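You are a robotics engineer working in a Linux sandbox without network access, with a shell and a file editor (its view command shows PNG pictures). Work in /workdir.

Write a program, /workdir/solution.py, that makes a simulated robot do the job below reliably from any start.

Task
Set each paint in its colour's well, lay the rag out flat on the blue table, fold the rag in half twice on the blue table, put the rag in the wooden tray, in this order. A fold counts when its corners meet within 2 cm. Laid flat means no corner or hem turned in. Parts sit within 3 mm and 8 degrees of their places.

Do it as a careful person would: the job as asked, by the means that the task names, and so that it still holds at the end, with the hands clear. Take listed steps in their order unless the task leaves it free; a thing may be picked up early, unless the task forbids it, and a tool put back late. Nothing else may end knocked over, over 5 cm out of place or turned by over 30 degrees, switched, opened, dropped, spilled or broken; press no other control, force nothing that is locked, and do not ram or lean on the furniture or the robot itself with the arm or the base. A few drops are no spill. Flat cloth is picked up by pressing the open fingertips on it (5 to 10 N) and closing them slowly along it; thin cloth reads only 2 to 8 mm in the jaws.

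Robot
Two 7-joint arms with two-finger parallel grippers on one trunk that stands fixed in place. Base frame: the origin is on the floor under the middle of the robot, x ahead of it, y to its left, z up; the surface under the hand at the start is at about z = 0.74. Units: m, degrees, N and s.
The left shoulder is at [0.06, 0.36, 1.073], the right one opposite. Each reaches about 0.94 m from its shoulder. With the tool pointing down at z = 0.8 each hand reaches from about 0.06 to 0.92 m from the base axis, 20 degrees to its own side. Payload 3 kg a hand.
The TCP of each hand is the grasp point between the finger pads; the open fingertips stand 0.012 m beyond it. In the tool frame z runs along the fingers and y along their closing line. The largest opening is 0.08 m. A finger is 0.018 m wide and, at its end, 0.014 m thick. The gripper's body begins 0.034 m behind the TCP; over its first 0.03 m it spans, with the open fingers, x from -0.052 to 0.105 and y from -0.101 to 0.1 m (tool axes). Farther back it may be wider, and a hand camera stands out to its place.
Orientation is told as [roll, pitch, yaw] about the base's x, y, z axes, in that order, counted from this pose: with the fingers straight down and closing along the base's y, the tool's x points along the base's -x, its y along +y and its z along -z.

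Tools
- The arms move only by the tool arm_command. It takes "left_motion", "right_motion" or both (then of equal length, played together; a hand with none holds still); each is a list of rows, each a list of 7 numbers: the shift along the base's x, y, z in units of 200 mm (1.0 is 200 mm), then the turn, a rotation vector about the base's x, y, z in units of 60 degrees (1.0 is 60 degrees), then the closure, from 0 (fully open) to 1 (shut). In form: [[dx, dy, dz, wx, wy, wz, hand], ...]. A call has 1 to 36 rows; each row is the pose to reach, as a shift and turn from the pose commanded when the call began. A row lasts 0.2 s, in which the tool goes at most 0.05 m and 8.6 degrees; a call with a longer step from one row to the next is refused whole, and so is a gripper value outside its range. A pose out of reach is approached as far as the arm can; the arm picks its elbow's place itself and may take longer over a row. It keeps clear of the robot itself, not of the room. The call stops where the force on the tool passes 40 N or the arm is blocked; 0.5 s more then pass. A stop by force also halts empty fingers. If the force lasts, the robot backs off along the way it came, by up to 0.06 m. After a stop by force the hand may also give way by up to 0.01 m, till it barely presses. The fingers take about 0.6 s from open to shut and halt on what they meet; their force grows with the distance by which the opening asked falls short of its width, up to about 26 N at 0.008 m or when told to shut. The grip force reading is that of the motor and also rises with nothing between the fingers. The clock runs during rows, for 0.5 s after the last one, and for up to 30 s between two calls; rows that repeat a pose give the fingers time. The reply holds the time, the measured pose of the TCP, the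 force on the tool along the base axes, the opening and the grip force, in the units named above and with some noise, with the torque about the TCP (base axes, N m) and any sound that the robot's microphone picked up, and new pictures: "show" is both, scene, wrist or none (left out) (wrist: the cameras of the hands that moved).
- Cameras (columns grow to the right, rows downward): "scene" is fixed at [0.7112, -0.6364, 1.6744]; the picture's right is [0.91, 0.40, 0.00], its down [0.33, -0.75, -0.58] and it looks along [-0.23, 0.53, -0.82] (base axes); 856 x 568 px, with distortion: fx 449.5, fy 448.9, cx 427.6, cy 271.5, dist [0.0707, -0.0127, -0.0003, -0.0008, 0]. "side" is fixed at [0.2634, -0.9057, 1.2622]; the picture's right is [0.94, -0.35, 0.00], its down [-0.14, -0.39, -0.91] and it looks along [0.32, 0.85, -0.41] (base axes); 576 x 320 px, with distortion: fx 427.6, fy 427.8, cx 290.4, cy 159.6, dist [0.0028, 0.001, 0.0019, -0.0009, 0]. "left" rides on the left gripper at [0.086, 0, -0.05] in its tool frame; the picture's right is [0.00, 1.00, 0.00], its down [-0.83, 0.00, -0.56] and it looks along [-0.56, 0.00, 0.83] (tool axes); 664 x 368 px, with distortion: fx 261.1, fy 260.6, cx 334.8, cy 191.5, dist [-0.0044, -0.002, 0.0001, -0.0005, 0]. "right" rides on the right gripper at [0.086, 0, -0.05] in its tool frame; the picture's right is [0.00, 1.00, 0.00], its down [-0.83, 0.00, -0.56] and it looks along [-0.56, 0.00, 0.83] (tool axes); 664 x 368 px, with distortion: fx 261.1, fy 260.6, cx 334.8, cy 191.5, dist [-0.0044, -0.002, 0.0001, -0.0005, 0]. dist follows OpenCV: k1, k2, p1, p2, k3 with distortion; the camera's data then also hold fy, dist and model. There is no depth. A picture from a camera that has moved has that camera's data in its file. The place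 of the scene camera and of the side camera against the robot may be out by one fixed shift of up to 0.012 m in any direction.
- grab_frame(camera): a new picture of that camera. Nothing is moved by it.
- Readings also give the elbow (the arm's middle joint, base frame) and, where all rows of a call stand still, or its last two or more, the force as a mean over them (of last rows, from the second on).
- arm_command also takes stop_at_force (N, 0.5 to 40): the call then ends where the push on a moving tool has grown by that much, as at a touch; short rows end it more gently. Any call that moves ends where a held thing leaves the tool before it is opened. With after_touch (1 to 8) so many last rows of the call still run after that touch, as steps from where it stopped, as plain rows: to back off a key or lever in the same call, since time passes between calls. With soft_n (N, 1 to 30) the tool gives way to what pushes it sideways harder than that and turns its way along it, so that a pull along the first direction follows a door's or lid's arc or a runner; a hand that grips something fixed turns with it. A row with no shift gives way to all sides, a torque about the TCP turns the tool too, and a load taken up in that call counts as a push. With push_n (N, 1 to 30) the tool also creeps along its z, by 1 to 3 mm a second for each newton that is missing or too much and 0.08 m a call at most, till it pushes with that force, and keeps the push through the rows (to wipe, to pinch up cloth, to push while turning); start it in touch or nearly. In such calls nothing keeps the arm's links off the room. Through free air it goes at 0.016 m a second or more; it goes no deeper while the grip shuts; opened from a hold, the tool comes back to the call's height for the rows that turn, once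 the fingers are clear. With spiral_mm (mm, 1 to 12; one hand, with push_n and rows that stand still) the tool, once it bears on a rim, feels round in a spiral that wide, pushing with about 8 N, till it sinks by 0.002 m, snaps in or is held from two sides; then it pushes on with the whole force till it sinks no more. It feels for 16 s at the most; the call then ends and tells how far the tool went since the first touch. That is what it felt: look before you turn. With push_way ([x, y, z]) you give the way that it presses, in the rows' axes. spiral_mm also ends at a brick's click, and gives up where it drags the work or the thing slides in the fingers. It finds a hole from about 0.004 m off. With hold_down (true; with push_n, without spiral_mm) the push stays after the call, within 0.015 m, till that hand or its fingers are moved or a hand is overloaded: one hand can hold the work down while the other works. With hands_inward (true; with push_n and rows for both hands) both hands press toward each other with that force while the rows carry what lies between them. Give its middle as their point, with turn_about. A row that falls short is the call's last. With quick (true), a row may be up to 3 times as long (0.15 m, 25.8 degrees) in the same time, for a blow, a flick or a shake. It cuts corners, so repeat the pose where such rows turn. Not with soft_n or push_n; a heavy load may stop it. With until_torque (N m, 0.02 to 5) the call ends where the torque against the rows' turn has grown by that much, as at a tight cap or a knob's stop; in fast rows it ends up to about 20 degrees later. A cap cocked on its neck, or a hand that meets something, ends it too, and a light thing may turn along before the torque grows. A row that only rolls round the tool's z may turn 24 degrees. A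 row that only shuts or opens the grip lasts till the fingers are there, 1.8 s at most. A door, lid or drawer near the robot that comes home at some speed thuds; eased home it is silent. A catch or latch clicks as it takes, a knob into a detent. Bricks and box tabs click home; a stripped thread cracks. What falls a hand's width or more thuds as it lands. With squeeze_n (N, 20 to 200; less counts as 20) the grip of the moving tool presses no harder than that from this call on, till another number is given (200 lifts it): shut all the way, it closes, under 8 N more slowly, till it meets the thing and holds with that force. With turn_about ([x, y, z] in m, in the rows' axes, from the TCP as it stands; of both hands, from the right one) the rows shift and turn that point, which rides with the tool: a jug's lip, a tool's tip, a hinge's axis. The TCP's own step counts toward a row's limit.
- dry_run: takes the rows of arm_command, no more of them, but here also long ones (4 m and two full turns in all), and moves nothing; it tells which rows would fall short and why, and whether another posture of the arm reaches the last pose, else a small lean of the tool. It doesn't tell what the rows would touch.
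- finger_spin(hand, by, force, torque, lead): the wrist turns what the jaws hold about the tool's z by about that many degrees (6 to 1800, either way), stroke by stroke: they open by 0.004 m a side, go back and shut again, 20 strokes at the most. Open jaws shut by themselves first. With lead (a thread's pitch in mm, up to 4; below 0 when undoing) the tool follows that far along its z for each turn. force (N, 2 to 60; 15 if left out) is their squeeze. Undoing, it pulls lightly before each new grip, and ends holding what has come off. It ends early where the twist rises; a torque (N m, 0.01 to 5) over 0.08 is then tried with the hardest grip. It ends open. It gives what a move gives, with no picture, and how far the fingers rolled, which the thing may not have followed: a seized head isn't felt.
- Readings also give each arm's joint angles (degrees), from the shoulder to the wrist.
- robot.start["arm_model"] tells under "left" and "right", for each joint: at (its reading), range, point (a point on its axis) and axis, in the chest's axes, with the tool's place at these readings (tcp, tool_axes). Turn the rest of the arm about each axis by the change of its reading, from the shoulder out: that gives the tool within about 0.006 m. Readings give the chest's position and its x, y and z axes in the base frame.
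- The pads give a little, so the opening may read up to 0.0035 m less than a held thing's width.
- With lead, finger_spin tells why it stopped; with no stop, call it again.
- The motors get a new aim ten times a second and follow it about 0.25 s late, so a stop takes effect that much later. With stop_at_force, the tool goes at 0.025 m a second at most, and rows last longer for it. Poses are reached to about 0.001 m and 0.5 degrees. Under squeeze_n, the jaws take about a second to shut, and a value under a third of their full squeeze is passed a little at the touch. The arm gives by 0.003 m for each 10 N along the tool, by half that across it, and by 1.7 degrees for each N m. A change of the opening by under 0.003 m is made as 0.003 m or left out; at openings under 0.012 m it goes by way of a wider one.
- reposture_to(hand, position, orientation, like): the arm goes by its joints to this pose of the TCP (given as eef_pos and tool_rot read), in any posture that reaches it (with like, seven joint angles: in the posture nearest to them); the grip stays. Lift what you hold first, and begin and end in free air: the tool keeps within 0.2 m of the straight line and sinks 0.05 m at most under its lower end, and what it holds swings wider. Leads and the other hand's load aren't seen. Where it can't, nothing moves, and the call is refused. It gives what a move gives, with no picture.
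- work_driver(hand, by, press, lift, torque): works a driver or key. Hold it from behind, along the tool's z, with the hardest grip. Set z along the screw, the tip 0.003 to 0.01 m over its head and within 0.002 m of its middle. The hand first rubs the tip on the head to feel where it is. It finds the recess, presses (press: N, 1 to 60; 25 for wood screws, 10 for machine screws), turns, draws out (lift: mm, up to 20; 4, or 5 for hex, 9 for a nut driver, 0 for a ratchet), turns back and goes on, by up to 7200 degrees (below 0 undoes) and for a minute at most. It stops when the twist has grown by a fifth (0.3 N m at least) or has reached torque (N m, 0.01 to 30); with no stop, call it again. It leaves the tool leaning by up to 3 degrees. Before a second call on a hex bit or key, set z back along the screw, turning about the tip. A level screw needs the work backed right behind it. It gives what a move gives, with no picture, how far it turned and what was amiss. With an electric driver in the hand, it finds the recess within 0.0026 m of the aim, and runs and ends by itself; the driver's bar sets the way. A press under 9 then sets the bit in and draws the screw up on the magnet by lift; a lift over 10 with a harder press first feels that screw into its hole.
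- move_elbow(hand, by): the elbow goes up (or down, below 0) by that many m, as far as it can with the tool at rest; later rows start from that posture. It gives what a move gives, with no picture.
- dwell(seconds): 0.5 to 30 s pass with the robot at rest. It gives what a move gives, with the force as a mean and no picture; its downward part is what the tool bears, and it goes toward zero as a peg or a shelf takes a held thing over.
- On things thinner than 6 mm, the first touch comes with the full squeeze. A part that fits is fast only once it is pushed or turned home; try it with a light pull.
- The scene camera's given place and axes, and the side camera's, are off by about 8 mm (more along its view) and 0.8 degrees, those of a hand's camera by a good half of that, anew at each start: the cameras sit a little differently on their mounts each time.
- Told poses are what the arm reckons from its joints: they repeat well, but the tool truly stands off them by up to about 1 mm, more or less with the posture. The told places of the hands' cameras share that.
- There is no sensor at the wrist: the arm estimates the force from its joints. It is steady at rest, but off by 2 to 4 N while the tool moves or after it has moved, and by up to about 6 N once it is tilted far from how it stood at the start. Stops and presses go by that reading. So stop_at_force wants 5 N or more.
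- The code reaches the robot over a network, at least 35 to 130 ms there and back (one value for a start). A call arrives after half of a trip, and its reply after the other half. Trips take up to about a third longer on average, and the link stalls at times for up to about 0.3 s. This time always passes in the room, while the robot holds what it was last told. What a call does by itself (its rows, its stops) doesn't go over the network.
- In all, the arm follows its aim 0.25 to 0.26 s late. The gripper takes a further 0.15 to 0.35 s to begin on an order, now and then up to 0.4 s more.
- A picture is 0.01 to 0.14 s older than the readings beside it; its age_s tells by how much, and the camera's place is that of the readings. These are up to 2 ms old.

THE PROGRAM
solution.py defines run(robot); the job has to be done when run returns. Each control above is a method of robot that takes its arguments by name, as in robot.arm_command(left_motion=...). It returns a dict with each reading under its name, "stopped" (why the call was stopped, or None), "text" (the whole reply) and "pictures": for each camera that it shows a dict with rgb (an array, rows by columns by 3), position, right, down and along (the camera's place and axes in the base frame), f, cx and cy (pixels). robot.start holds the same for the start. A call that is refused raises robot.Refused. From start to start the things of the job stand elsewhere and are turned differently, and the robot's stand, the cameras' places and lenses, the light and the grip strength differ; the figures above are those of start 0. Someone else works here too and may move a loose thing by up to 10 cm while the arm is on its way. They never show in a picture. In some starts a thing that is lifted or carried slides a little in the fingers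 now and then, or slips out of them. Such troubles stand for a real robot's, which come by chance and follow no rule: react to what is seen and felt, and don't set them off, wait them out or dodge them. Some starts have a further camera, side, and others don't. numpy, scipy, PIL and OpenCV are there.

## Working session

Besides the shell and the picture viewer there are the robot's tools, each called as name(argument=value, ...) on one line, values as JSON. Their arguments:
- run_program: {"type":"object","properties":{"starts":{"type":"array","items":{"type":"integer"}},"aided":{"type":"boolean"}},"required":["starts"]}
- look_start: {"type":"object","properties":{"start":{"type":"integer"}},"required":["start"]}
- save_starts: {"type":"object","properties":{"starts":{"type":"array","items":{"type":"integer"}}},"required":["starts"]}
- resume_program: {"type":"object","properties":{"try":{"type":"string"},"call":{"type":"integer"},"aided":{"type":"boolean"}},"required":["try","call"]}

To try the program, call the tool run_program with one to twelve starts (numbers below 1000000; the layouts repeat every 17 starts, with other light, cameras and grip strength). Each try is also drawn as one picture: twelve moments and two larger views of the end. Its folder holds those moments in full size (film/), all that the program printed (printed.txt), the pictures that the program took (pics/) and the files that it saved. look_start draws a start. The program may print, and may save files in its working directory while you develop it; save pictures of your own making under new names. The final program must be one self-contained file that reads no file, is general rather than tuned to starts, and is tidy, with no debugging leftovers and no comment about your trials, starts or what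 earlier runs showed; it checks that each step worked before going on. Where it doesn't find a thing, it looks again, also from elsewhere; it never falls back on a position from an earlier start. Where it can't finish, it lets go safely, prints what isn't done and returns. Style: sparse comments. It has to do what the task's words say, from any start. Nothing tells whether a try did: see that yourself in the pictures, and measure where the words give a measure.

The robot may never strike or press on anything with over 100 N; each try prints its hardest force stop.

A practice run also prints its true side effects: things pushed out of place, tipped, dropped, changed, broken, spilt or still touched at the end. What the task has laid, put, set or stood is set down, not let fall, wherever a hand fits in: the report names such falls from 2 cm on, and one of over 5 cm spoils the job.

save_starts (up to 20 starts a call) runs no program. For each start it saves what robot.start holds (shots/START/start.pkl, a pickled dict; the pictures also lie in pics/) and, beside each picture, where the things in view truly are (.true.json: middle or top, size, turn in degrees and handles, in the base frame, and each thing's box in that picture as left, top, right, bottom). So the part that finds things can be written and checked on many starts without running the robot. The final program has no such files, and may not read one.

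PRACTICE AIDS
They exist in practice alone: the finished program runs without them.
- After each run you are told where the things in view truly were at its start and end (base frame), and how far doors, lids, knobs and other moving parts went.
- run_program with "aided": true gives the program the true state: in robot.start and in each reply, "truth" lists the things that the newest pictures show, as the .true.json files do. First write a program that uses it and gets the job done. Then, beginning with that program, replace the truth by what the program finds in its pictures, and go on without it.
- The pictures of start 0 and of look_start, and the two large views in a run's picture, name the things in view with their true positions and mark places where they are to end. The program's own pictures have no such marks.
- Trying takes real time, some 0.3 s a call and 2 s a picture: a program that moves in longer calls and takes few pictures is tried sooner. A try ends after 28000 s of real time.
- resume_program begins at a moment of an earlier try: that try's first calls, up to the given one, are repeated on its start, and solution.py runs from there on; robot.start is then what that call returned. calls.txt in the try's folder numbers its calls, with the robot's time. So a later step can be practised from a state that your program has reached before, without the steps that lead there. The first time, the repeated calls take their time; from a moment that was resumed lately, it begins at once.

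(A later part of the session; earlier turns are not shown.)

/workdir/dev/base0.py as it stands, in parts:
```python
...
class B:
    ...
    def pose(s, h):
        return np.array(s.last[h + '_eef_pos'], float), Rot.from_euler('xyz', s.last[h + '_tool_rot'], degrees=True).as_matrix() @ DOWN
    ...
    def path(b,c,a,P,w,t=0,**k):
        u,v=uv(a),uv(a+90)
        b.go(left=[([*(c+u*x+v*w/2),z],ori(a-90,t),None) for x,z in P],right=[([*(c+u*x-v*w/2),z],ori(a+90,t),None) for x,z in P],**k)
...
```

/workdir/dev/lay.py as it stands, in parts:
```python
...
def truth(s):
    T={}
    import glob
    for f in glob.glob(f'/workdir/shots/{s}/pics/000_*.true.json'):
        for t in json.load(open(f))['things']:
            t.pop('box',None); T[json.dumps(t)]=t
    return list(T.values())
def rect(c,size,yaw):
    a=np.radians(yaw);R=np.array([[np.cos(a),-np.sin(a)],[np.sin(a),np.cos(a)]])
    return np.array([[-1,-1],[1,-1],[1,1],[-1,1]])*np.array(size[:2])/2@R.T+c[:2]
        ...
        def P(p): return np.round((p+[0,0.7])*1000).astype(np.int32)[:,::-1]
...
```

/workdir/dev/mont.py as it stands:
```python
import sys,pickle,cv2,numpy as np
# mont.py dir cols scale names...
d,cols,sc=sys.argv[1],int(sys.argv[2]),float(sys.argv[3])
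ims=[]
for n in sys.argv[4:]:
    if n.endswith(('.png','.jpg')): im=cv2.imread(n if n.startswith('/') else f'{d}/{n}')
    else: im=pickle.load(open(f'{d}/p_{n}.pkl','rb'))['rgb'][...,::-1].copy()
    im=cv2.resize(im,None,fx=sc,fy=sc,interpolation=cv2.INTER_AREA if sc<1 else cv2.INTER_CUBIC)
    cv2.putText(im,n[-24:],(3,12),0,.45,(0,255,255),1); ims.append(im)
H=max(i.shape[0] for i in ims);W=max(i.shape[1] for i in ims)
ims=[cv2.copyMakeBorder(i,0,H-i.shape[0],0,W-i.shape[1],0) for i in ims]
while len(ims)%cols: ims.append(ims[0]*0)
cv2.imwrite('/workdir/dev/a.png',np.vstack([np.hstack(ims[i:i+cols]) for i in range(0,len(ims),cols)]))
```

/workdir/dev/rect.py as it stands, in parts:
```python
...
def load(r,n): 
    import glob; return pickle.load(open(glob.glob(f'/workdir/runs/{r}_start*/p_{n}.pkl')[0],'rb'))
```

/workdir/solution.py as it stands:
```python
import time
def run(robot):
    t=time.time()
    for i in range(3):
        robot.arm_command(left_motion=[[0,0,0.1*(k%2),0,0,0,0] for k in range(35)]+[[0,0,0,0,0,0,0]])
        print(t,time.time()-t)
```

```bash
cd /workdir
ls runs/00[2-4]*/*.pkl | head -30; python3 - <<'EOF'
import sys; sys.path.insert(0,'dev')
from lay import *
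for s in range(17):
    T=truth(s); g=lambda n:[t for t in T if t['name']==n][0]
    tb=g('blue table')['top']; P=np.vstack([rect(g(n)['centre'],g(n)['size'],g(n)['yaw']) for n in('enamel palette','grey paint tray')])
    print(s,'x0 %.3f cy %.2f end %.2f'%(tb[0]-.34,tb[1],tb[1]-.69),'paints ymin %.3f'%P[:,1].min(),'pal',g('enamel palette')['centre'][:2],g('enamel palette')['yaw'],'tray',g('wooden tray')['centre'][:2],g('wooden tray')['yaw'])
import pickle
st=pickle.load(open('shots/0/start.pkl','rb')); print(st.keys()); print(st['arm_model'])
EOF
```

```text
runs/002_start10/p_c0.pkl
runs/002_start10/p_c1.pkl
runs/002_start10/p_c2.pkl
runs/002_start10/p_c3.pkl
runs/002_start10/p_c4.pkl
runs/002_start10/p_d4.pkl
runs/002_start10/p_gt.pkl
runs/002_start10/p_pal0.pkl
runs/002_start10/p_pal1.pkl
runs/002_start10/p_rag.pkl
runs/002_start10/p_s3.pkl
runs/002_start10/p_s4.pkl
runs/003_start10/p_flat.pkl
runs/003_start10/p_g1.pkl
runs/003_start10/p_g2.pkl
runs/003_start10/p_g3.pkl
runs/003_start10/p_h0.pkl
runs/003_start10/p_h1.pkl
runs/003_start10/p_h2.pkl
runs/003_start10/p_h3.pkl
runs/003_start10/p_h4.pkl
runs/003_start10/p_l0.pkl
runs/003_start10/p_l1.pkl
runs/003_start10/p_t0.pkl
runs/003_start10/p_t1.pkl
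runs/003_start10/p_t2.pkl
runs/004_start10/p_0.pkl
runs/004_start10/p_f0.pkl
runs/004_start10/p_f1.pkl
runs/004_start10/p_f2.pkl
0 x0 0.355 cy 0.19 end -0.50 paints ymin 0.399 pal [0.623, 0.586] 150.0 tray [0.554, -0.078] -62.0
1 x0 0.305 cy 0.19 end -0.50 paints ymin 0.323 pal [0.578, 0.441] -78.0 tray [0.501, -0.035] -96.0
2 x0 0.505 cy 0.09 end -0.60 paints ymin 0.238 pal [0.778, 0.439] 165.0 tray [0.777, -0.135] -116.0
3 x0 0.455 cy 0.19 end -0.50 paints ymin 0.359 pal [0.725, 0.496] 147.0 tray [0.716, -0.063] -87.0
4 x0 0.455 cy 0.29 end -0.40 paints ymin 0.469 pal [0.721, 0.623] 96.0 tray [0.633, 0.043] -120.0
5 x0 0.455 cy 0.19 end -0.50 paints ymin 0.320 pal [0.686, 0.438] 100.0 tray [0.665, -0.062] -94.0
6 x0 0.255 cy 0.14 end -0.55 paints ymin 0.254 pal [0.499, 0.372] 59.0 tray [0.512, -0.154] -74.0
7 x0 0.355 cy 0.09 end -0.60 paints ymin 0.238 pal [0.63, 0.363] -29.0 tray [0.587, -0.158] -114.0
8 x0 0.355 cy 0.14 end -0.55 paints ymin 0.279 pal [0.585, 0.395] -96.0 tray [0.582, -0.078] -81.0
9 x0 0.405 cy 0.14 end -0.55 paints ymin 0.281 pal [0.653, 0.397] -96.0 tray [0.62, -0.118] -122.0
10 x0 0.355 cy 0.24 end -0.45 paints ymin 0.402 pal [0.577, 0.557] 84.0 tray [0.636, -0.047] -86.0
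11 x0 0.355 cy 0.14 end -0.55 paints ymin 0.341 pal [0.632, 0.472] -14.0 tray [0.485, -0.171] -91.0
12 x0 0.455 cy 0.24 end -0.45 paints ymin 0.425 pal [0.667, 0.545] -101.0 tray [0.75, -0.062] -97.0
13 x0 0.355 cy 0.09 end -0.60 paints ymin 0.197 pal [0.621, 0.31] 88.0 tray [0.642, -0.185] -96.0
14 x0 0.355 cy 0.24 end -0.45 paints ymin 0.387 pal [0.63, 0.506] 105.0 tray [0.544, 0.02] -88.0
15 x0 0.405 cy 0.14 end -0.55 paints ymin 0.309 pal [0.669, 0.414] 155.0 tray [0.635, -0.104] -63.0
16 x0 0.405 cy 0.24 end -0.45 paints ymin 0.447 pal [0.633, 0.579] -103.0 tray [0.59, 0.034] -67.0
dict_keys(['stopped', 'text', 'time', 'left_eef_pos', 'left_tool_rot', 'left_contact_force', 'left_moment', 'left_finger_gap', 'left_grasp_force', 'left_joint angles', 'left_elbow', 'right_eef_pos', 'right_tool_rot', 'right_contact_force', 'right_moment', 'right_finger_gap', 'right_grasp_force', 'right_joint angles', 'right_elbow', 'chest position', 'chest axes', 'pictures', 'arm_model'])
{'left': {'at': [-9.6, -18.74, 2.84, 145.37, 1.19, 53.37, -7.53], 'range': [[-164.0, 164.0], [-99.0, 99.0], [-164.0, 164.0], [6.0, 174.0], [-164.0, 164.0], [-33.0, 179.0], [-209.0, 119.0]], 'point': [[0.06, 0.36, 0.0], [0.06, 0.36, 0.0], [-0.0401, 0.3431, 0.2993], [0.0375, 0.352, 0.3257], [0.3919, 0.3976, 0.1627], [0.3919, 0.3976, 0.1627], [0.4791, 0.4092, 0.0556]], 'axis': [[0.0, 0.0, -1.0], [-0.1668, 0.986, 0.0], [0.3167, 0.0536, -0.947], [-0.1202, 0.9926, 0.0159], [-0.7953, -0.1059, 0.5969], [-0.1326, 0.9912, -0.0008], [0.0002, 0.0008, 1.0]], 'slides': [False, False, False, False, False, False, False], 'tcp': [0.4791, 0.4091, -0.0444], 'tool_axes': [[-1.0, -0.0016, 0.0002], [-0.0016, 1.0, -0.0008], [-0.0002, -0.0008, -1.0]]}, 'right': {'at': [24.4, 1.52, 4.41, 129.33, -0.16, 49.15, 28.9], 'range': [[-164.0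, 164.0], [-99.0, 99.0], [-164.0, 164.0], [6.0, 174.0], [-164.0, 164.0], [-33.0, 179.0], [-209.0, 119.0]], 'point': [[0.06, -0.36, 0.0], [0.06, -0.36, 0.0], [0.0677, -0.3565, 0.3159], [0.1399, -0.3168, 0.3137], [0.4415, -0.1505, 0.1249], [0.4415, -0.1505, 0.1249], [0.5185, -0.1079, 0.0179]], 'axis': [[0.0, 0.0, 1.0], [-0.4131, 0.9107, 0.0], [0.0242, 0.011, 0.9996], [-0.4819, 0.8762, 0.002], [0.6621, 0.3657, -0.6541], [-0.4835, 0.8754, -0.0001], [0.0, -0.0001, -1.0]], 'slides': [False, False, False, False, False, False, False], 'tcp': [0.5185, -0.1079, -0.0821], 'tool_axes': [[-1.0, -0.0003, 0.0], [-0.0003, 1.0, -0.0001], [0.0, -0.0001, -1.0]]}}
```

```bash
cd /workdir; python3 dev/mont.py runs/002_start10 2 1.4 pal0 pal1 gt rag
```

```text
(no output)
```

View /workdir/dev/a.png

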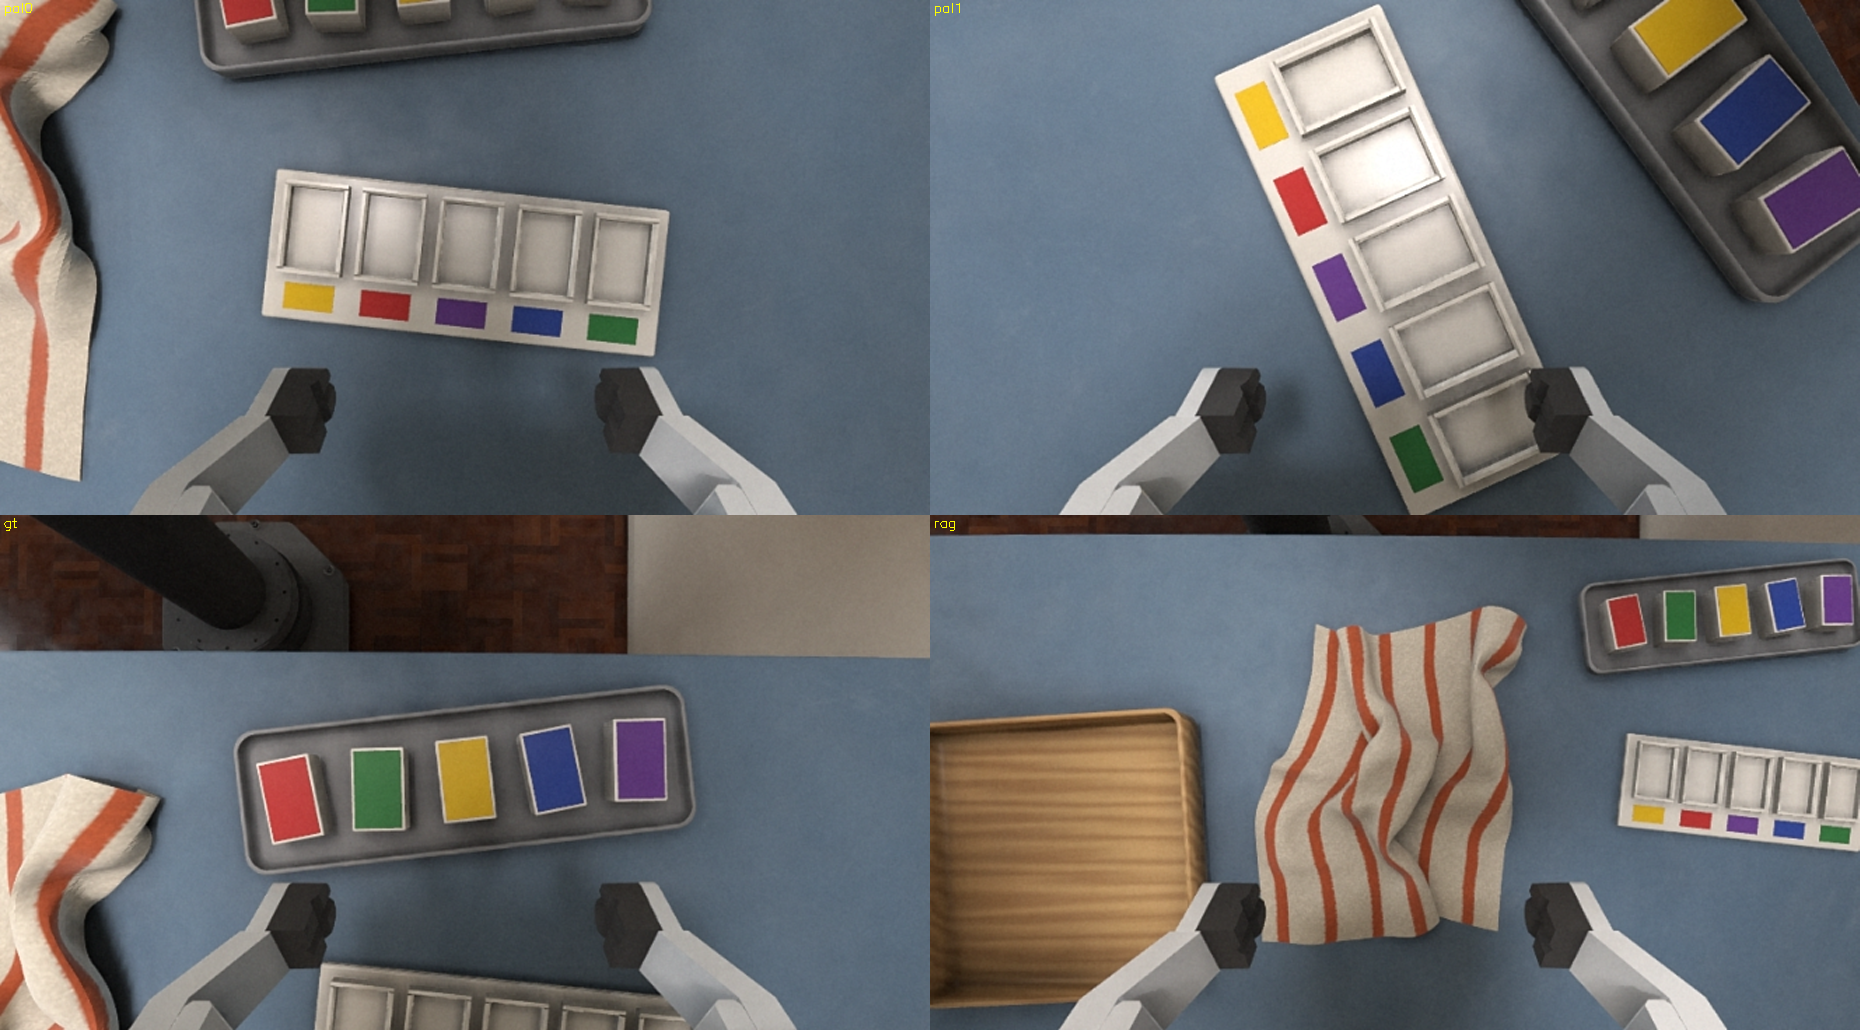

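```bash
mkdir -p /workdir/src; cd /workdir; cat > src/core.py <<'EOF'
"""Sets the paints in their wells, lays the rag flat, folds it twice and puts it in the wooden tray."""
import itertools

import cv2
import numpy as np
from scipy.optimize import least_squares
from scipy.spatial.transform import Rotation

cv2.setNumThreads(1)

HANDS = ('left', 'right')
SHOULDER = {'left': np.array([0.06, 0.36, 1.073]), 'right': np.array([0.06, -0.36, 1.073])}
CAMERA_MOUNT = np.array([0.086, 0.0, -0.05])
CAMERA_PITCH = 34.0
TABLE_Z = 0.74
OPEN = 0.08


class Trouble(Exception):
    """A step can't be done."""


def way(angle):
    return np.array([np.cos(np.radians(angle)), np.sin(np.radians(angle))])


def bearing(v):
    return float(np.degrees(np.arctan2(v[1], v[0])))


def unit(v):
    return v / max(np.linalg.norm(v), 1e-9)


def wrap(angle, period=360.0):
    return (angle + period / 2) % period - period / 2


def at(xy, z):
    return np.array([xy[0], xy[1], z])


def facing(yaw, pitch=0.0, roll=0.0):
    """Tool axes. The fingers close across the yaw; the camera is on the side opposite to it."""
    return Rotation.from_euler('xyz', [roll, pitch, yaw], degrees=True).as_matrix() @ np.diag([-1.0, 1.0, -1.0])


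def tipped(axes, toward, angle):
    """The axes with the fingers swung toward a bearing."""
    return Rotation.from_rotvec(at(way(toward - 90), 0) * angle, degrees=True).as_matrix() @ axes


def stretch(hand, point, axes):
    """Distance from the shoulder to the wrist."""
    z = axes[:, 2]
    d = point - 0.207 * z - SHOULDER[hand]
    return np.linalg.norm(d - 0.088 * unit(d - (d @ z) * z))


def within_reach(hand, point, axes):
    """The axes, swung outward no more than the reach demands."""
    out = bearing(point - SHOULDER[hand])
    for angle in range(50):
        leaning = tipped(axes, out, angle)
        if stretch(hand, point, leaning) < 0.703:
            break
    return leaning


def yaw_margin(hand, point, yaw):
    """Degrees left to the wrist's stop."""
    turn = yaw - bearing(point[:2] - SHOULDER[hand][:2])
    return 164 - abs(wrap(turn - (45 if hand == 'right' else -45)))


class Rig:
    """The two arms, moved through way points (position, axes, opening); None keeps a value."""

    def __init__(self, robot):
        self.robot = robot
        self.reply = robot.start
        self.opening = {h: OPEN for h in HANDS}

    def place(self, hand):
        return np.array(self.reply[hand + '_eef_pos'], float)

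    def axes(self, hand):
        roll, pitch, yaw = self.reply[hand + '_tool_rot']
        return facing(yaw, pitch, roll)

    def gap(self, hand):
        return self.reply[hand + '_finger_gap']

    def rows(self, paths, step, count):
        now = {h: (self.place(h), self.axes(h), self.opening[h]) for h in paths}
        rows = {h: [] for h in paths}
        for points in zip(*paths.values()):
            goal, turn = {}, {}
            for h, point in zip(paths, points):
                p, axes, opening = (old if new is None else new for new, old in zip(point, now[h]))
                p = np.array(p, float)
                goal[h] = (p, axes if point[0] is None else within_reach(h, p, axes), opening)
                turn[h] = self.turn(h, now[h], goal[h])
            n = max([count] + [int(np.ceil(max(np.linalg.norm(goal[h][0] - now[h][0]) / step, turn[h][0] / 8)))
                               for h in paths])
            for h in paths:
                (p0, _, g0), (p1, _, g1) = now[h], goal[h]
                rows[h] += [(p0 + t * (p1 - p0), turn[h][1](t), g0 + t * (g1 - g0)) for t in np.arange(1, n + 1) / n]
            now = goal
        return rows

    @staticmethod
    def turn(hand, start, goal):
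        """Angle and interpolation between two poses, the way round that the wrist can go."""
        def parts(pose):
            roll, pitch, yaw = Rotation.from_matrix(pose[1] @ facing(0)).as_euler('xyz', degrees=True)
            middle = bearing(pose[0] - SHOULDER[hand]) + (45 if hand == 'right' else -45)
            return np.array([middle + wrap(yaw - middle), pitch, roll])
        a, b = parts(start), parts(goal)
        angle = np.linalg.norm(b - a) + 0.3 * abs(b[2] - a[2])
        return angle, lambda t: facing(*(a + t * (b - a)))

    def move(self, step=0.045, count=1, rest=0, **options):
        """Returns whether all rows ran."""
        paths = {h: options.pop(h) for h in HANDS if h in options}
        rows = self.rows({h: p if isinstance(p, list) else [p] for h, p in paths.items()}, step, count)
        rows = {h: r + r[-1:] * rest for h, r in rows.items()}
        total = len(next(iter(rows.values())))
        size = int(np.ceil(total / np.ceil(total / 36)))
        for first in range(0, total, size):
            motion = {}
            for h in rows:
                p0, a0 = self.place(h), self.axes(h)
                motion[h + '_motion'] = [
                    [*map(float, (p - p0) / 0.2), *map(float, Rotation.from_matrix(a @ a0.T).as_rotvec(degrees=True) / 60),
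                     float(np.clip(1 - g / OPEN, 0, 1))] for p, a, g in rows[h][first:first + size]]
                self.opening[h] = rows[h][first:first + size][-1][2]
            self.reply = self.robot.arm_command(**motion, **options)
            if self.reply['stopped'] or 'out of reach' in self.reply['text']:
                return False
        return True

    def shift(self, hands, by, opening=None, **options):
        return self.move(**{h: (self.place(h) + by, None, opening) for h in hands}, **options)

    def grip(self, hands, opening, **options):
        return self.move(**{h: (None, None, opening) for h in hands}, **options)

    def raise_elbow(self, hand):
        try:
            self.reply = self.robot.move_elbow(hand=hand, by=0.2)
        except self.robot.Refused:
            pass

    def picture(self, camera):
        return self.robot.grab_frame(camera=camera)['pictures'][camera]

    def aim_camera(self, hand, place, yaw, forward=0.0, opening=None):
        """Way point with the hand's camera at a place, looking down and some degrees forward."""
        axes = facing(yaw, CAMERA_PITCH - forward)
        for _ in range(2):
            axes = within_reach(hand, place - axes @ CAMERA_MOUNT, axes)
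        return place - axes @ CAMERA_MOUNT, axes, opening
EOF
cat > dev/spy.py <<'EOF'


import os as _os, time as _time, json as _json
_LOG = open('log.txt', 'w')
def log(*a): print(*a, file=_LOG, flush=True)
np.set_printoptions(precision=4, suppress=True, linewidth=200)
class Spy:
    def __init__(s, r):
        s.r = r; s.start = r.start; s.Refused = r.Refused; s.n = 0; s.truth = r.start.get('truth'); s.last = r.start
    def __getattr__(s, name):
        f = getattr(s.r, name)
        def call(**k):
            t0 = _time.time(); r = f(**k); s.n += 1
            if r.get('truth'): s.truth = r['truth']
            if name == 'grab_frame':
                log(f"#{s.n} pic {k['camera']}")
                if r.get('truth'): _json.dump(r['truth'], open(f'truth_{s.n}.json', 'w'))
                return r
            s.last = r
            hs = [h for h in ('left', 'right') if h + '_motion' in k or k.get('hand') == h]
            o = ' '.join(f'{a}={v}' for a, v in k.items() if not a.endswith('_motion'))
            log(f"#{s.n} t={r.get('time')} ({_time.time()-t0:.0f}s) {name if name!='arm_command' else len(k[hs[0]+'_motion'])} {o}")
            for h in hs: log(f"    {h[0]} {r[h+'_eef_pos']} {r[h+'_tool_rot']} F={r[h+'_contact_force']} gap={r[h+'_finger_gap']} gf={r[h+'_grasp_force']} q={[round(x) for x in r[h+'_joint angles']]}")
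            if r.get('stopped'): log('    STOP', r['stopped'])
            for l in r['text'].split('\n'):
                if l and not l.startswith(('left_', 'right_', 'time', 'chest', 'stopped in', 'stops so far')) and 'joints allow' not in l: log('    TEXT', l)
            return r
        return call
    def thing(s, name): return [t for t in s.truth if t['name'] == name]
def variant(tag):
    for i in range(100):
        try: _os.mkdir(f'/tmp/var_{tag}_{i}'); return i
        except FileExistsError: pass
EOF
cat > dev/c1.py <<'EOF'

def run(robot):
    robot = Spy(robot); rig = Rig(robot); log(_os.getcwd())
    try: log('variant', variant('c1'))
    except Exception as e: log(repr(e))
    rig.move(left=rig.aim_camera('left', np.array([0.50, 0.45, 1.19]), 0, 8), right=([0.35, -0.48, 1.05], facing(60), None), rest=1)
    rig.picture('left')
    g = np.array(robot.thing('grey paint tray')[0]['centre']); p = robot.thing('enamel palette')[0]; pc = np.array(p['centre'])
    rig.picture('scene')
    rig.move(left=rig.aim_camera('left', np.array([0.50, 0.0, 1.19]), 0, 8), rest=1); rig.picture('left')
    m = (g + pc) / 2
    for c, h, yaw, f in ((m, 0.28, 0, 0), (m, 0.28, 90, 0), (g, 0.16, 0, 0), (pc, 0.16, wrap(p['yaw'] - 90, 180), 0), (m, 0.28, -90, 0), (m, 0.22, -90, 30)):
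        c = c[:2] + way(yaw) * h * (0.15 - np.tan(np.radians(f)))
        rig.move(left=rig.aim_camera('left', at(c, TABLE_Z + h), yaw, f), rest=1); rig.picture('left')
    rig.raise_elbow('left'); rig.raise_elbow('right')
EOF
cat src/core.py dev/spy.py dev/c1.py > solution.py; python3 -c "import solution"; rm -f log.txt
```

```text
(no output)
```

run_program(starts=[0,1,2,3,4,6,7,9,11,12,13,15], aided=true)

```text
start 0: the program ran to its end; ended at 29 s after 19 calls; force stops 0; side effects: none; picture: runs/032_start0/film.png
truly, at the start (base frame, m): enamel palette middle [0.623, 0.586, 0.745], turned 150.0 degrees; paint pan middle [0.438, 0.526, 0.751], turned -86.0 degrees; paint pan middle [0.444, 0.433, 0.751], turned -81.0 degrees; paint pan middle [0.431, 0.619, 0.751], turned -91.0 degrees; paint pan middle [0.434, 0.572, 0.751], turned -81.0 degrees; paint pan middle [0.441, 0.48, 0.751], turned -91.0 degrees; rag middle [0.567, 0.194, 0.751], its own corners [[0.426, 0.294, 0.741], [0.43, 0.12, 0.744], [0.711, 0.072, 0.741], [0.704, 0.285, 0.741]], 58% lying open; blue table top [0.695, 0.19, 0.74], turned 90.0 degrees; cloth tray top [0.554, -0.078, 0.745], turned -62.0 degrees; wooden tray middle [0.554, -0.078, 0.755], turned -62.0 degrees; grey paint tray middle [0.438, 0.526, 0.745], turned -86.0 degrees
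truly, at the end (base frame, m): enamel palette middle [0.623, 0.586, 0.745], turned 150.0 degrees; paint pan middle [0.438, 0.526, 0.751], turned -86.0 degrees; paint pan middle [0.444, 0.433, 0.751], turned -81.0 degrees; paint pan middle [0.431, 0.619, 0.751], turned -91.0 degrees; paint pan middle [0.434, 0.572, 0.751], turned -81.0 degrees; paint pan middle [0.441, 0.48, 0.751], turned -91.0 degrees; rag middle [0.567, 0.194, 0.751], its own corners [[0.426, 0.294, 0.741], [0.43, 0.12, 0.744], [0.711, 0.072, 0.741], [0.704, 0.285, 0.741]], 58% lying open; blue table top [0.695, 0.19, 0.74], turned 90.0 degrees; cloth tray top [0.554, -0.078, 0.745], turned -62.0 degrees; grey paint tray middle [0.438, 0.526, 0.745], turned -86.0 degrees

start 1: the program ran to its end; ended at 27 s after 19 calls; force stops 0; side effects: none; picture: runs/032_start1/film.png
truly, at the start (base frame, m): enamel palette middle [0.578, 0.441, 0.745], turned -78.0 degrees; paint pan middle [0.404, 0.49, 0.751], turned -69.0 degrees; paint pan middle [0.437, 0.404, 0.751], turned -64.0 degrees; paint pan middle [0.371, 0.577, 0.751], turned -74.0 degrees; paint pan middle [0.387, 0.534, 0.751], turned -64.0 degrees; paint pan middle [0.421, 0.447, 0.751], turned -74.0 degrees; rag middle [0.517, 0.194, 0.751], its own corners [[0.376, 0.294, 0.741], [0.38, 0.12, 0.744], [0.659, 0.072, 0.741], [0.654, 0.285, 0.741]], 57% lying open; blue table top [0.645, 0.19, 0.74], turned 90.0 degrees; cloth tray top [0.501, -0.035, 0.745], turned -96.0 degrees; wooden tray middle [0.501, -0.035, 0.755], turned -96.0 degrees; grey paint tray middle [0.404, 0.49, 0.745], turned -69.0 degrees
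truly, at the end (base frame, m): enamel palette middle [0.578, 0.441, 0.745], turned -78.0 degrees; paint pan middle [0.404, 0.49, 0.751], turned -69.0 degrees; paint pan middle [0.437, 0.404, 0.751], turned -64.0 degrees; paint pan middle [0.371, 0.577, 0.751], turned -74.0 degrees; paint pan middle [0.387, 0.534, 0.751], turned -64.0 degrees; paint pan middle [0.421, 0.447, 0.751], turned -74.0 degrees; rag middle [0.517, 0.194, 0.751], its own corners [[0.376, 0.294, 0.741], [0.38, 0.12, 0.744], [0.659, 0.072, 0.741], [0.654, 0.285, 0.741]], 57% lying open; blue table top [0.645, 0.19, 0.74], turned 90.0 degrees; cloth tray top [0.501, -0.035, 0.745], turned -96.0 degrees; grey paint tray middle [0.404, 0.49, 0.745], turned -69.0 degrees

start 2: the program ran to its end; ended at 26 s after 19 calls; force stops 0; side effects: none; picture: runs/032_start2/film.png
truly, at the start (base frame, m): enamel palette middle [0.778, 0.439, 0.745], turned 165.0 degrees; paint pan middle [0.573, 0.366, 0.751], turned -85.0 degrees; paint pan middle [0.582, 0.273, 0.751], turned -80.0 degrees; paint pan middle [0.564, 0.458, 0.751], turned -90.0 degrees; paint pan middle [0.569, 0.412, 0.751], turned -80.0 degrees; paint pan middle [0.577, 0.32, 0.751], turned -90.0 degrees; rag middle [0.717, 0.095, 0.752], its own corners [[0.575, 0.195, 0.741], [0.58, 0.019, 0.744], [0.859, -0.027, 0.741], [0.854, 0.186, 0.741]], 57% lying open; blue table top [0.845, 0.09, 0.74], turned 90.0 degrees; cloth tray top [0.777, -0.135, 0.745], turned -116.0 degrees; grey paint tray middle [0.573, 0.366, 0.745], turned -85.0 degrees; wooden tray middle [0.777, -0.135, 0.755], turned -116.0 degrees
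truly, at the end (base frame, m): enamel palette middle [0.778, 0.439, 0.745], turned 165.0 degrees; paint pan middle [0.573, 0.366, 0.751], turned -85.0 degrees; paint pan middle [0.582, 0.273, 0.751], turned -80.0 degrees; paint pan middle [0.564, 0.458, 0.751], turned -90.0 degrees; paint pan middle [0.569, 0.412, 0.751], turned -80.0 degrees; paint pan middle [0.577, 0.32, 0.751], turned -90.0 degrees; rag middle [0.717, 0.095, 0.752], its own corners [[0.575, 0.195, 0.741], [0.58, 0.019, 0.744], [0.859, -0.027, 0.741], [0.854, 0.186, 0.741]], 57% lying open; blue table top [0.845, 0.09, 0.74], turned 90.0 degrees; cloth tray top [0.777, -0.135, 0.745], turned -116.0 degrees; grey paint tray middle [0.573, 0.366, 0.745], turned -85.0 degrees

start 3: the program ran to its end; ended at 26 s after 19 calls; force stops 0; side effects: none; picture: runs/032_start3/film.png
truly, at the start (base frame, m): enamel palette middle [0.725, 0.496, 0.745], turned 147.0 degrees; paint pan middle [0.518, 0.484, 0.751], turned -90.0 degrees; paint pan middle [0.518, 0.391, 0.751], turned -85.0 degrees; paint pan middle [0.518, 0.577, 0.751], turned -95.0 degrees; paint pan middle [0.518, 0.53, 0.751], turned -85.0 degrees; paint pan middle [0.518, 0.438, 0.751], turned -95.0 degrees; rag middle [0.667, 0.194, 0.75], its own corners [[0.526, 0.294, 0.741], [0.529, 0.12, 0.744], [0.814, 0.073, 0.741], [0.804, 0.285, 0.741]], 59% lying open; blue table top [0.795, 0.19, 0.74], turned 90.0 degrees; cloth tray top [0.716, -0.063, 0.745], turned -87.0 degrees; wooden tray middle [0.716, -0.063, 0.755], turned -87.0 degrees; grey paint tray middle [0.518, 0.484, 0.745], turned -90.0 degrees
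truly, at the end (base frame, m): enamel palette middle [0.725, 0.496, 0.745], turned 147.0 degrees; paint pan middle [0.518, 0.484, 0.751], turned -90.0 degrees; paint pan middle [0.518, 0.391, 0.751], turned -85.0 degrees; paint pan middle [0.518, 0.577, 0.751], turned -95.0 degrees; paint pan middle [0.518, 0.53, 0.751], turned -85.0 degrees; paint pan middle [0.518, 0.438, 0.751], turned -95.0 degrees; rag middle [0.667, 0.194, 0.75], its own corners [[0.526, 0.294, 0.741], [0.529, 0.12, 0.744], [0.814, 0.073, 0.741], [0.804, 0.285, 0.741]], 59% lying open; blue table top [0.795, 0.19, 0.74], turned 90.0 degrees; cloth tray top [0.716, -0.063, 0.745], turned -87.0 degrees; grey paint tray middle [0.518, 0.484, 0.745], turned -90.0 degrees

start 4: the program ran to its end; ended at 28 s after 19 calls; force stops 0; side effects: none; picture: runs/032_start4/film.png
truly, at the start (base frame, m): enamel palette middle [0.721, 0.623, 0.745], turned 96.0 degrees; paint pan middle [0.531, 0.595, 0.751], turned -88.0 degrees; paint pan middle [0.535, 0.502, 0.751], turned -83.0 degrees; paint pan middle [0.527, 0.688, 0.751], turned -93.0 degrees; paint pan middle [0.529, 0.641, 0.751], turned -83.0 degrees; paint pan middle [0.533, 0.548, 0.751], turned -93.0 degrees; rag middle [0.667, 0.294, 0.75], its own corners [[0.526, 0.394, 0.741], [0.529, 0.22, 0.744], [0.814, 0.173, 0.741], [0.804, 0.385, 0.741]], 59% lying open; blue table top [0.795, 0.29, 0.74], turned 90.0 degrees; cloth tray top [0.633, 0.043, 0.745], turned -120.0 degrees; wooden tray middle [0.633, 0.043, 0.755], turned -120.0 degrees; grey paint tray middle [0.531, 0.595, 0.745], turned -88.0 degrees
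truly, at the end (base frame, m): enamel palette middle [0.721, 0.623, 0.745], turned 96.0 degrees; paint pan middle [0.531, 0.595, 0.751], turned -88.0 degrees; paint pan middle [0.535, 0.502, 0.751], turned -83.0 degrees; paint pan middle [0.527, 0.688, 0.751], turned -93.0 degrees; paint pan middle [0.529, 0.641, 0.751], turned -83.0 degrees; paint pan middle [0.533, 0.548, 0.751], turned -93.0 degrees; rag middle [0.667, 0.294, 0.75], its own corners [[0.526, 0.394, 0.741], [0.529, 0.22, 0.744], [0.814, 0.173, 0.741], [0.804, 0.385, 0.741]], 59% lying open; blue table top [0.795, 0.29, 0.74], turned 90.0 degrees; cloth tray top [0.633, 0.043, 0.745], turned -120.0 degrees; grey paint tray middle [0.531, 0.595, 0.745], turned -88.0 degrees

start 6: the program ran to its end; ended at 24 s after 19 calls; force stops 0; side effects: none; picture: runs/032_start6/film.png
truly, at the start (base frame, m): enamel palette middle [0.499, 0.372, 0.745], turned 59.0 degrees; paint pan middle [0.314, 0.455, 0.751], turned -86.0 degrees; paint pan middle [0.321, 0.362, 0.751], turned -81.0 degrees; paint pan middle [0.307, 0.547, 0.751], turned -91.0 degrees; paint pan middle [0.31, 0.501, 0.751], turned -81.0 degrees; paint pan middle [0.317, 0.408, 0.751], turned -91.0 degrees; rag middle [0.467, 0.144, 0.75], its own corners [[0.326, 0.244, 0.741], [0.329, 0.07, 0.744], [0.614, 0.023, 0.741], [0.604, 0.235, 0.741]], 59% lying open; blue table top [0.595, 0.14, 0.74], turned 90.0 degrees; cloth tray top [0.512, -0.154, 0.745], turned -74.0 degrees; wooden tray middle [0.512, -0.154, 0.755], turned -74.0 degrees; grey paint tray middle [0.314, 0.455, 0.745], turned -86.0 degrees
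truly, at the end (base frame, m): enamel palette middle [0.499, 0.372, 0.745], turned 59.0 degrees; paint pan middle [0.314, 0.455, 0.751], turned -86.0 degrees; paint pan middle [0.321, 0.362, 0.751], turned -81.0 degrees; paint pan middle [0.307, 0.547, 0.751], turned -91.0 degrees; paint pan middle [0.31, 0.501, 0.751], turned -81.0 degrees; paint pan middle [0.317, 0.408, 0.751], turned -91.0 degrees; rag middle [0.467, 0.144, 0.75], its own corners [[0.326, 0.244, 0.741], [0.329, 0.07, 0.744], [0.614, 0.023, 0.741], [0.604, 0.235, 0.741]], 59% lying open; blue table top [0.595, 0.14, 0.74], turned 90.0 degrees; cloth tray top [0.512, -0.154, 0.745], turned -74.0 degrees; grey paint tray middle [0.314, 0.455, 0.745], turned -86.0 degrees

start 7: the program ran to its end; ended at 26 s after 19 calls; force stops 0; side effects: none; picture: runs/032_start7/film.png
truly, at the start (base frame, m): enamel palette middle [0.63, 0.363, 0.745], turned -29.0 degrees; paint pan middle [0.429, 0.368, 0.751], turned -81.0 degrees; paint pan middle [0.444, 0.276, 0.751], turned -76.0 degrees; paint pan middle [0.414, 0.459, 0.751], turned -86.0 degrees; paint pan middle [0.422, 0.413, 0.751], turned -76.0 degrees; paint pan middle [0.437, 0.322, 0.751], turned -86.0 degrees; rag middle [0.567, 0.094, 0.751], its own corners [[0.426, 0.194, 0.741], [0.43, 0.019, 0.744], [0.714, -0.027, 0.741], [0.704, 0.186, 0.741]], 58% lying open; blue table top [0.695, 0.09, 0.74], turned 90.0 degrees; cloth tray top [0.587, -0.158, 0.745], turned -114.0 degrees; grey paint tray middle [0.429, 0.368, 0.745], turned -81.0 degrees; wooden tray middle [0.587, -0.158, 0.755], turned -114.0 degrees
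truly, at the end (base frame, m): enamel palette middle [0.63, 0.363, 0.745], turned -29.0 degrees; paint pan middle [0.429, 0.368, 0.751], turned -81.0 degrees; paint pan middle [0.444, 0.276, 0.751], turned -76.0 degrees; paint pan middle [0.414, 0.459, 0.751], turned -86.0 degrees; paint pan middle [0.422, 0.413, 0.751], turned -76.0 degrees; paint pan middle [0.437, 0.322, 0.751], turned -86.0 degrees; rag middle [0.567, 0.094, 0.751], its own corners [[0.426, 0.194, 0.741], [0.43, 0.019, 0.744], [0.714, -0.027, 0.741], [0.704, 0.186, 0.741]], 58% lying open; blue table top [0.695, 0.09, 0.74], turned 90.0 degrees; cloth tray top [0.587, -0.158, 0.745], turned -114.0 degrees; grey paint tray middle [0.429, 0.368, 0.745], turned -81.0 degrees

start 9: the program ran to its end; ended at 24 s after 19 calls; force stops 0; side effects: none; picture: runs/032_start9/film.png
truly, at the start (base frame, m): enamel palette middle [0.653, 0.397, 0.745], turned -96.0 degrees; paint pan middle [0.494, 0.487, 0.751], turned -103.0 degrees; paint pan middle [0.473, 0.396, 0.751], turned -98.0 degrees; paint pan middle [0.516, 0.577, 0.751], turned -108.0 degrees; paint pan middle [0.505, 0.532, 0.751], turned -98.0 degrees; paint pan middle [0.484, 0.441, 0.751], turned -108.0 degrees; rag middle [0.617, 0.144, 0.75], its own corners [[0.476, 0.244, 0.741], [0.479, 0.07, 0.744], [0.764, 0.023, 0.741], [0.754, 0.235, 0.741]], 59% lying open; blue table top [0.745, 0.14, 0.74], turned 90.0 degrees; cloth tray top [0.62, -0.118, 0.745], turned -122.0 degrees; wooden tray middle [0.62, -0.118, 0.755], turned -122.0 degrees; grey paint tray middle [0.494, 0.487, 0.745], turned -103.0 degrees
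truly, at the end (base frame, m): enamel palette middle [0.653, 0.397, 0.745], turned -96.0 degrees; paint pan middle [0.494, 0.487, 0.751], turned -103.0 degrees; paint pan middle [0.473, 0.396, 0.751], turned -98.0 degrees; paint pan middle [0.516, 0.577, 0.751], turned -108.0 degrees; paint pan middle [0.505, 0.532, 0.751], turned -98.0 degrees; paint pan middle [0.484, 0.441, 0.751], turned -108.0 degrees; rag middle [0.617, 0.144, 0.75], its own corners [[0.476, 0.244, 0.741], [0.479, 0.07, 0.744], [0.764, 0.023, 0.741], [0.754, 0.235, 0.741]], 59% lying open; blue table top [0.745, 0.14, 0.74], turned 90.0 degrees; cloth tray top [0.62, -0.118, 0.745], turned -122.0 degrees; grey paint tray middle [0.494, 0.487, 0.745], turned -103.0 degrees

start 11: the program ran to its end; ended at 27 s after 19 calls; force stops 0; side effects: none; picture: runs/032_start11/film.png
truly, at the start (base frame, m): enamel palette middle [0.632, 0.472, 0.745], turned -14.0 degrees; paint pan middle [0.429, 0.47, 0.751], turned -98.0 degrees; paint pan middle [0.416, 0.378, 0.751], turned -93.0 degrees; paint pan middle [0.442, 0.562, 0.751], turned -103.0 degrees; paint pan middle [0.435, 0.516, 0.751], turned -93.0 degrees; paint pan middle [0.423, 0.424, 0.751], turned -103.0 degrees; rag middle [0.567, 0.144, 0.75], its own corners [[0.425, 0.244, 0.741], [0.429, 0.07, 0.744], [0.714, 0.023, 0.741], [0.704, 0.236, 0.741]], 59% lying open; blue table top [0.695, 0.14, 0.74], turned 90.0 degrees; cloth tray top [0.485, -0.171, 0.745], turned -91.0 degrees; wooden tray middle [0.485, -0.171, 0.755], turned -91.0 degrees; grey paint tray middle [0.429, 0.47, 0.745], turned -98.0 degrees
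truly, at the end (base frame, m): enamel palette middle [0.632, 0.472, 0.745], turned -14.0 degrees; paint pan middle [0.429, 0.47, 0.751], turned -98.0 degrees; paint pan middle [0.416, 0.378, 0.751], turned -93.0 degrees; paint pan middle [0.442, 0.562, 0.751], turned -103.0 degrees; paint pan middle [0.435, 0.516, 0.751], turned -93.0 degrees; paint pan middle [0.423, 0.424, 0.751], turned -103.0 degrees; rag middle [0.567, 0.144, 0.75], its own corners [[0.425, 0.244, 0.741], [0.429, 0.07, 0.744], [0.714, 0.023, 0.741], [0.704, 0.236, 0.741]], 59% lying open; blue table top [0.695, 0.14, 0.74], turned 90.0 degrees; cloth tray top [0.485, -0.171, 0.745], turned -91.0 degrees; grey paint tray middle [0.429, 0.47, 0.745], turned -98.0 degrees

start 12: the program ran to its end; ended at 26 s after 19 calls; force stops 0; side effects: none; picture: runs/032_start12/film.png
truly, at the start (base frame, m): enamel palette middle [0.667, 0.545, 0.745], turned -101.0 degrees; paint pan middle [0.533, 0.552, 0.751], turned -87.0 degrees; paint pan middle [0.538, 0.459, 0.751], turned -82.0 degrees; paint pan middle [0.528, 0.645, 0.751], turned -92.0 degrees; paint pan middle [0.53, 0.598, 0.751], turned -82.0 degrees; paint pan middle [0.535, 0.505, 0.751], turned -92.0 degrees; rag middle [0.667, 0.244, 0.75], its own corners [[0.525, 0.344, 0.741], [0.529, 0.17, 0.744], [0.814, 0.123, 0.741], [0.804, 0.336, 0.741]], 59% lying open; blue table top [0.795, 0.24, 0.74], turned 90.0 degrees; cloth tray top [0.75, -0.062, 0.745], turned -97.0 degrees; grey paint tray middle [0.533, 0.552, 0.745], turned -87.0 degrees; wooden tray middle [0.75, -0.062, 0.755], turned -97.0 degrees
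truly, at the end (base frame, m): enamel palette middle [0.667, 0.545, 0.745], turned -101.0 degrees; paint pan middle [0.533, 0.552, 0.751], turned -87.0 degrees; paint pan middle [0.538, 0.459, 0.751], turned -82.0 degrees; paint pan middle [0.528, 0.645, 0.751], turned -92.0 degrees; paint pan middle [0.53, 0.598, 0.751], turned -82.0 degrees; paint pan middle [0.535, 0.505, 0.751], turned -92.0 degrees; rag middle [0.667, 0.244, 0.75], its own corners [[0.525, 0.344, 0.741], [0.529, 0.17, 0.744], [0.814, 0.123, 0.741], [0.804, 0.336, 0.741]], 59% lying open; blue table top [0.795, 0.24, 0.74], turned 90.0 degrees; cloth tray top [0.75, -0.062, 0.745], turned -97.0 degrees; grey paint tray middle [0.533, 0.552, 0.745], turned -87.0 degrees

start 13: the program ran to its end; ended at 24 s after 19 calls; force stops 0; side effects: none; picture: runs/032_start13/film.png
truly, at the start (base frame, m): enamel palette middle [0.621, 0.31, 0.745], turned 88.0 degrees; paint pan middle [0.469, 0.42, 0.751], turned -76.0 degrees; paint pan middle [0.491, 0.33, 0.751], turned -71.0 degrees; paint pan middle [0.448, 0.511, 0.751], turned -81.0 degrees; paint pan middle [0.458, 0.466, 0.751], turned -71.0 degrees; paint pan middle [0.48, 0.375, 0.751], turned -81.0 degrees; rag middle [0.567, 0.094, 0.75], its own corners [[0.426, 0.194, 0.741], [0.429, 0.02, 0.744], [0.714, -0.027, 0.741], [0.704, 0.185, 0.741]], 59% lying open; blue table top [0.695, 0.09, 0.74], turned 90.0 degrees; cloth tray top [0.642, -0.185, 0.745], turned -96.0 degrees; wooden tray middle [0.642, -0.185, 0.755], turned -96.0 degrees; grey paint tray middle [0.469, 0.42, 0.745], turned -76.0 degrees
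truly, at the end (base frame, m): enamel palette middle [0.621, 0.31, 0.745], turned 88.0 degrees; paint pan middle [0.469, 0.42, 0.751], turned -76.0 degrees; paint pan middle [0.491, 0.33, 0.751], turned -71.0 degrees; paint pan middle [0.448, 0.511, 0.751], turned -81.0 degrees; paint pan middle [0.458, 0.466, 0.751], turned -71.0 degrees; paint pan middle [0.48, 0.375, 0.751], turned -81.0 degrees; rag middle [0.567, 0.094, 0.75], its own corners [[0.426, 0.194, 0.741], [0.429, 0.02, 0.744], [0.714, -0.027, 0.741], [0.704, 0.185, 0.741]], 59% lying open; blue table top [0.695, 0.09, 0.74], turned 90.0 degrees; cloth tray top [0.642, -0.185, 0.745], turned -96.0 degrees; grey paint tray middle [0.469, 0.42, 0.745], turned -76.0 degrees

start 15: the program ran to its end; ended at 27 s after 19 calls; force stops 0; side effects: none; picture: runs/032_start15/film.png
truly, at the start (base frame, m): enamel palette middle [0.669, 0.414, 0.745], turned 155.0 degrees; paint pan middle [0.461, 0.435, 0.751], turned -89.0 degrees; paint pan middle [0.462, 0.342, 0.751], turned -84.0 degrees; paint pan middle [0.459, 0.527, 0.751], turned -94.0 degrees; paint pan middle [0.46, 0.481, 0.751], turned -84.0 degrees; paint pan middle [0.461, 0.388, 0.751], turned -94.0 degrees; rag middle [0.617, 0.145, 0.752], its own corners [[0.476, 0.244, 0.741], [0.479, 0.07, 0.744], [0.754, 0.023, 0.741], [0.753, 0.237, 0.741]], 57% lying open; blue table top [0.745, 0.14, 0.74], turned 90.0 degrees; cloth tray top [0.635, -0.104, 0.745], turned -63.0 degrees; wooden tray middle [0.635, -0.104, 0.755], turned -63.0 degrees; grey paint tray middle [0.461, 0.435, 0.745], turned -89.0 degrees
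truly, at the end (base frame, m): enamel palette middle [0.669, 0.414, 0.745], turned 155.0 degrees; paint pan middle [0.461, 0.435, 0.751], turned -89.0 degrees; paint pan middle [0.462, 0.342, 0.751], turned -84.0 degrees; paint pan middle [0.459, 0.527, 0.751], turned -94.0 degrees; paint pan middle [0.46, 0.481, 0.751], turned -84.0 degrees; paint pan middle [0.461, 0.388, 0.751], turned -94.0 degrees; rag middle [0.617, 0.145, 0.752], its own corners [[0.476, 0.244, 0.741], [0.479, 0.07, 0.744], [0.754, 0.023, 0.741], [0.753, 0.237, 0.741]], 57% lying open; blue table top [0.745, 0.14, 0.74], turned 90.0 degrees; cloth tray top [0.635, -0.104, 0.745], turned -63.0 degrees; grey paint tray middle [0.461, 0.435, 0.745], turned -89.0 degrees
```

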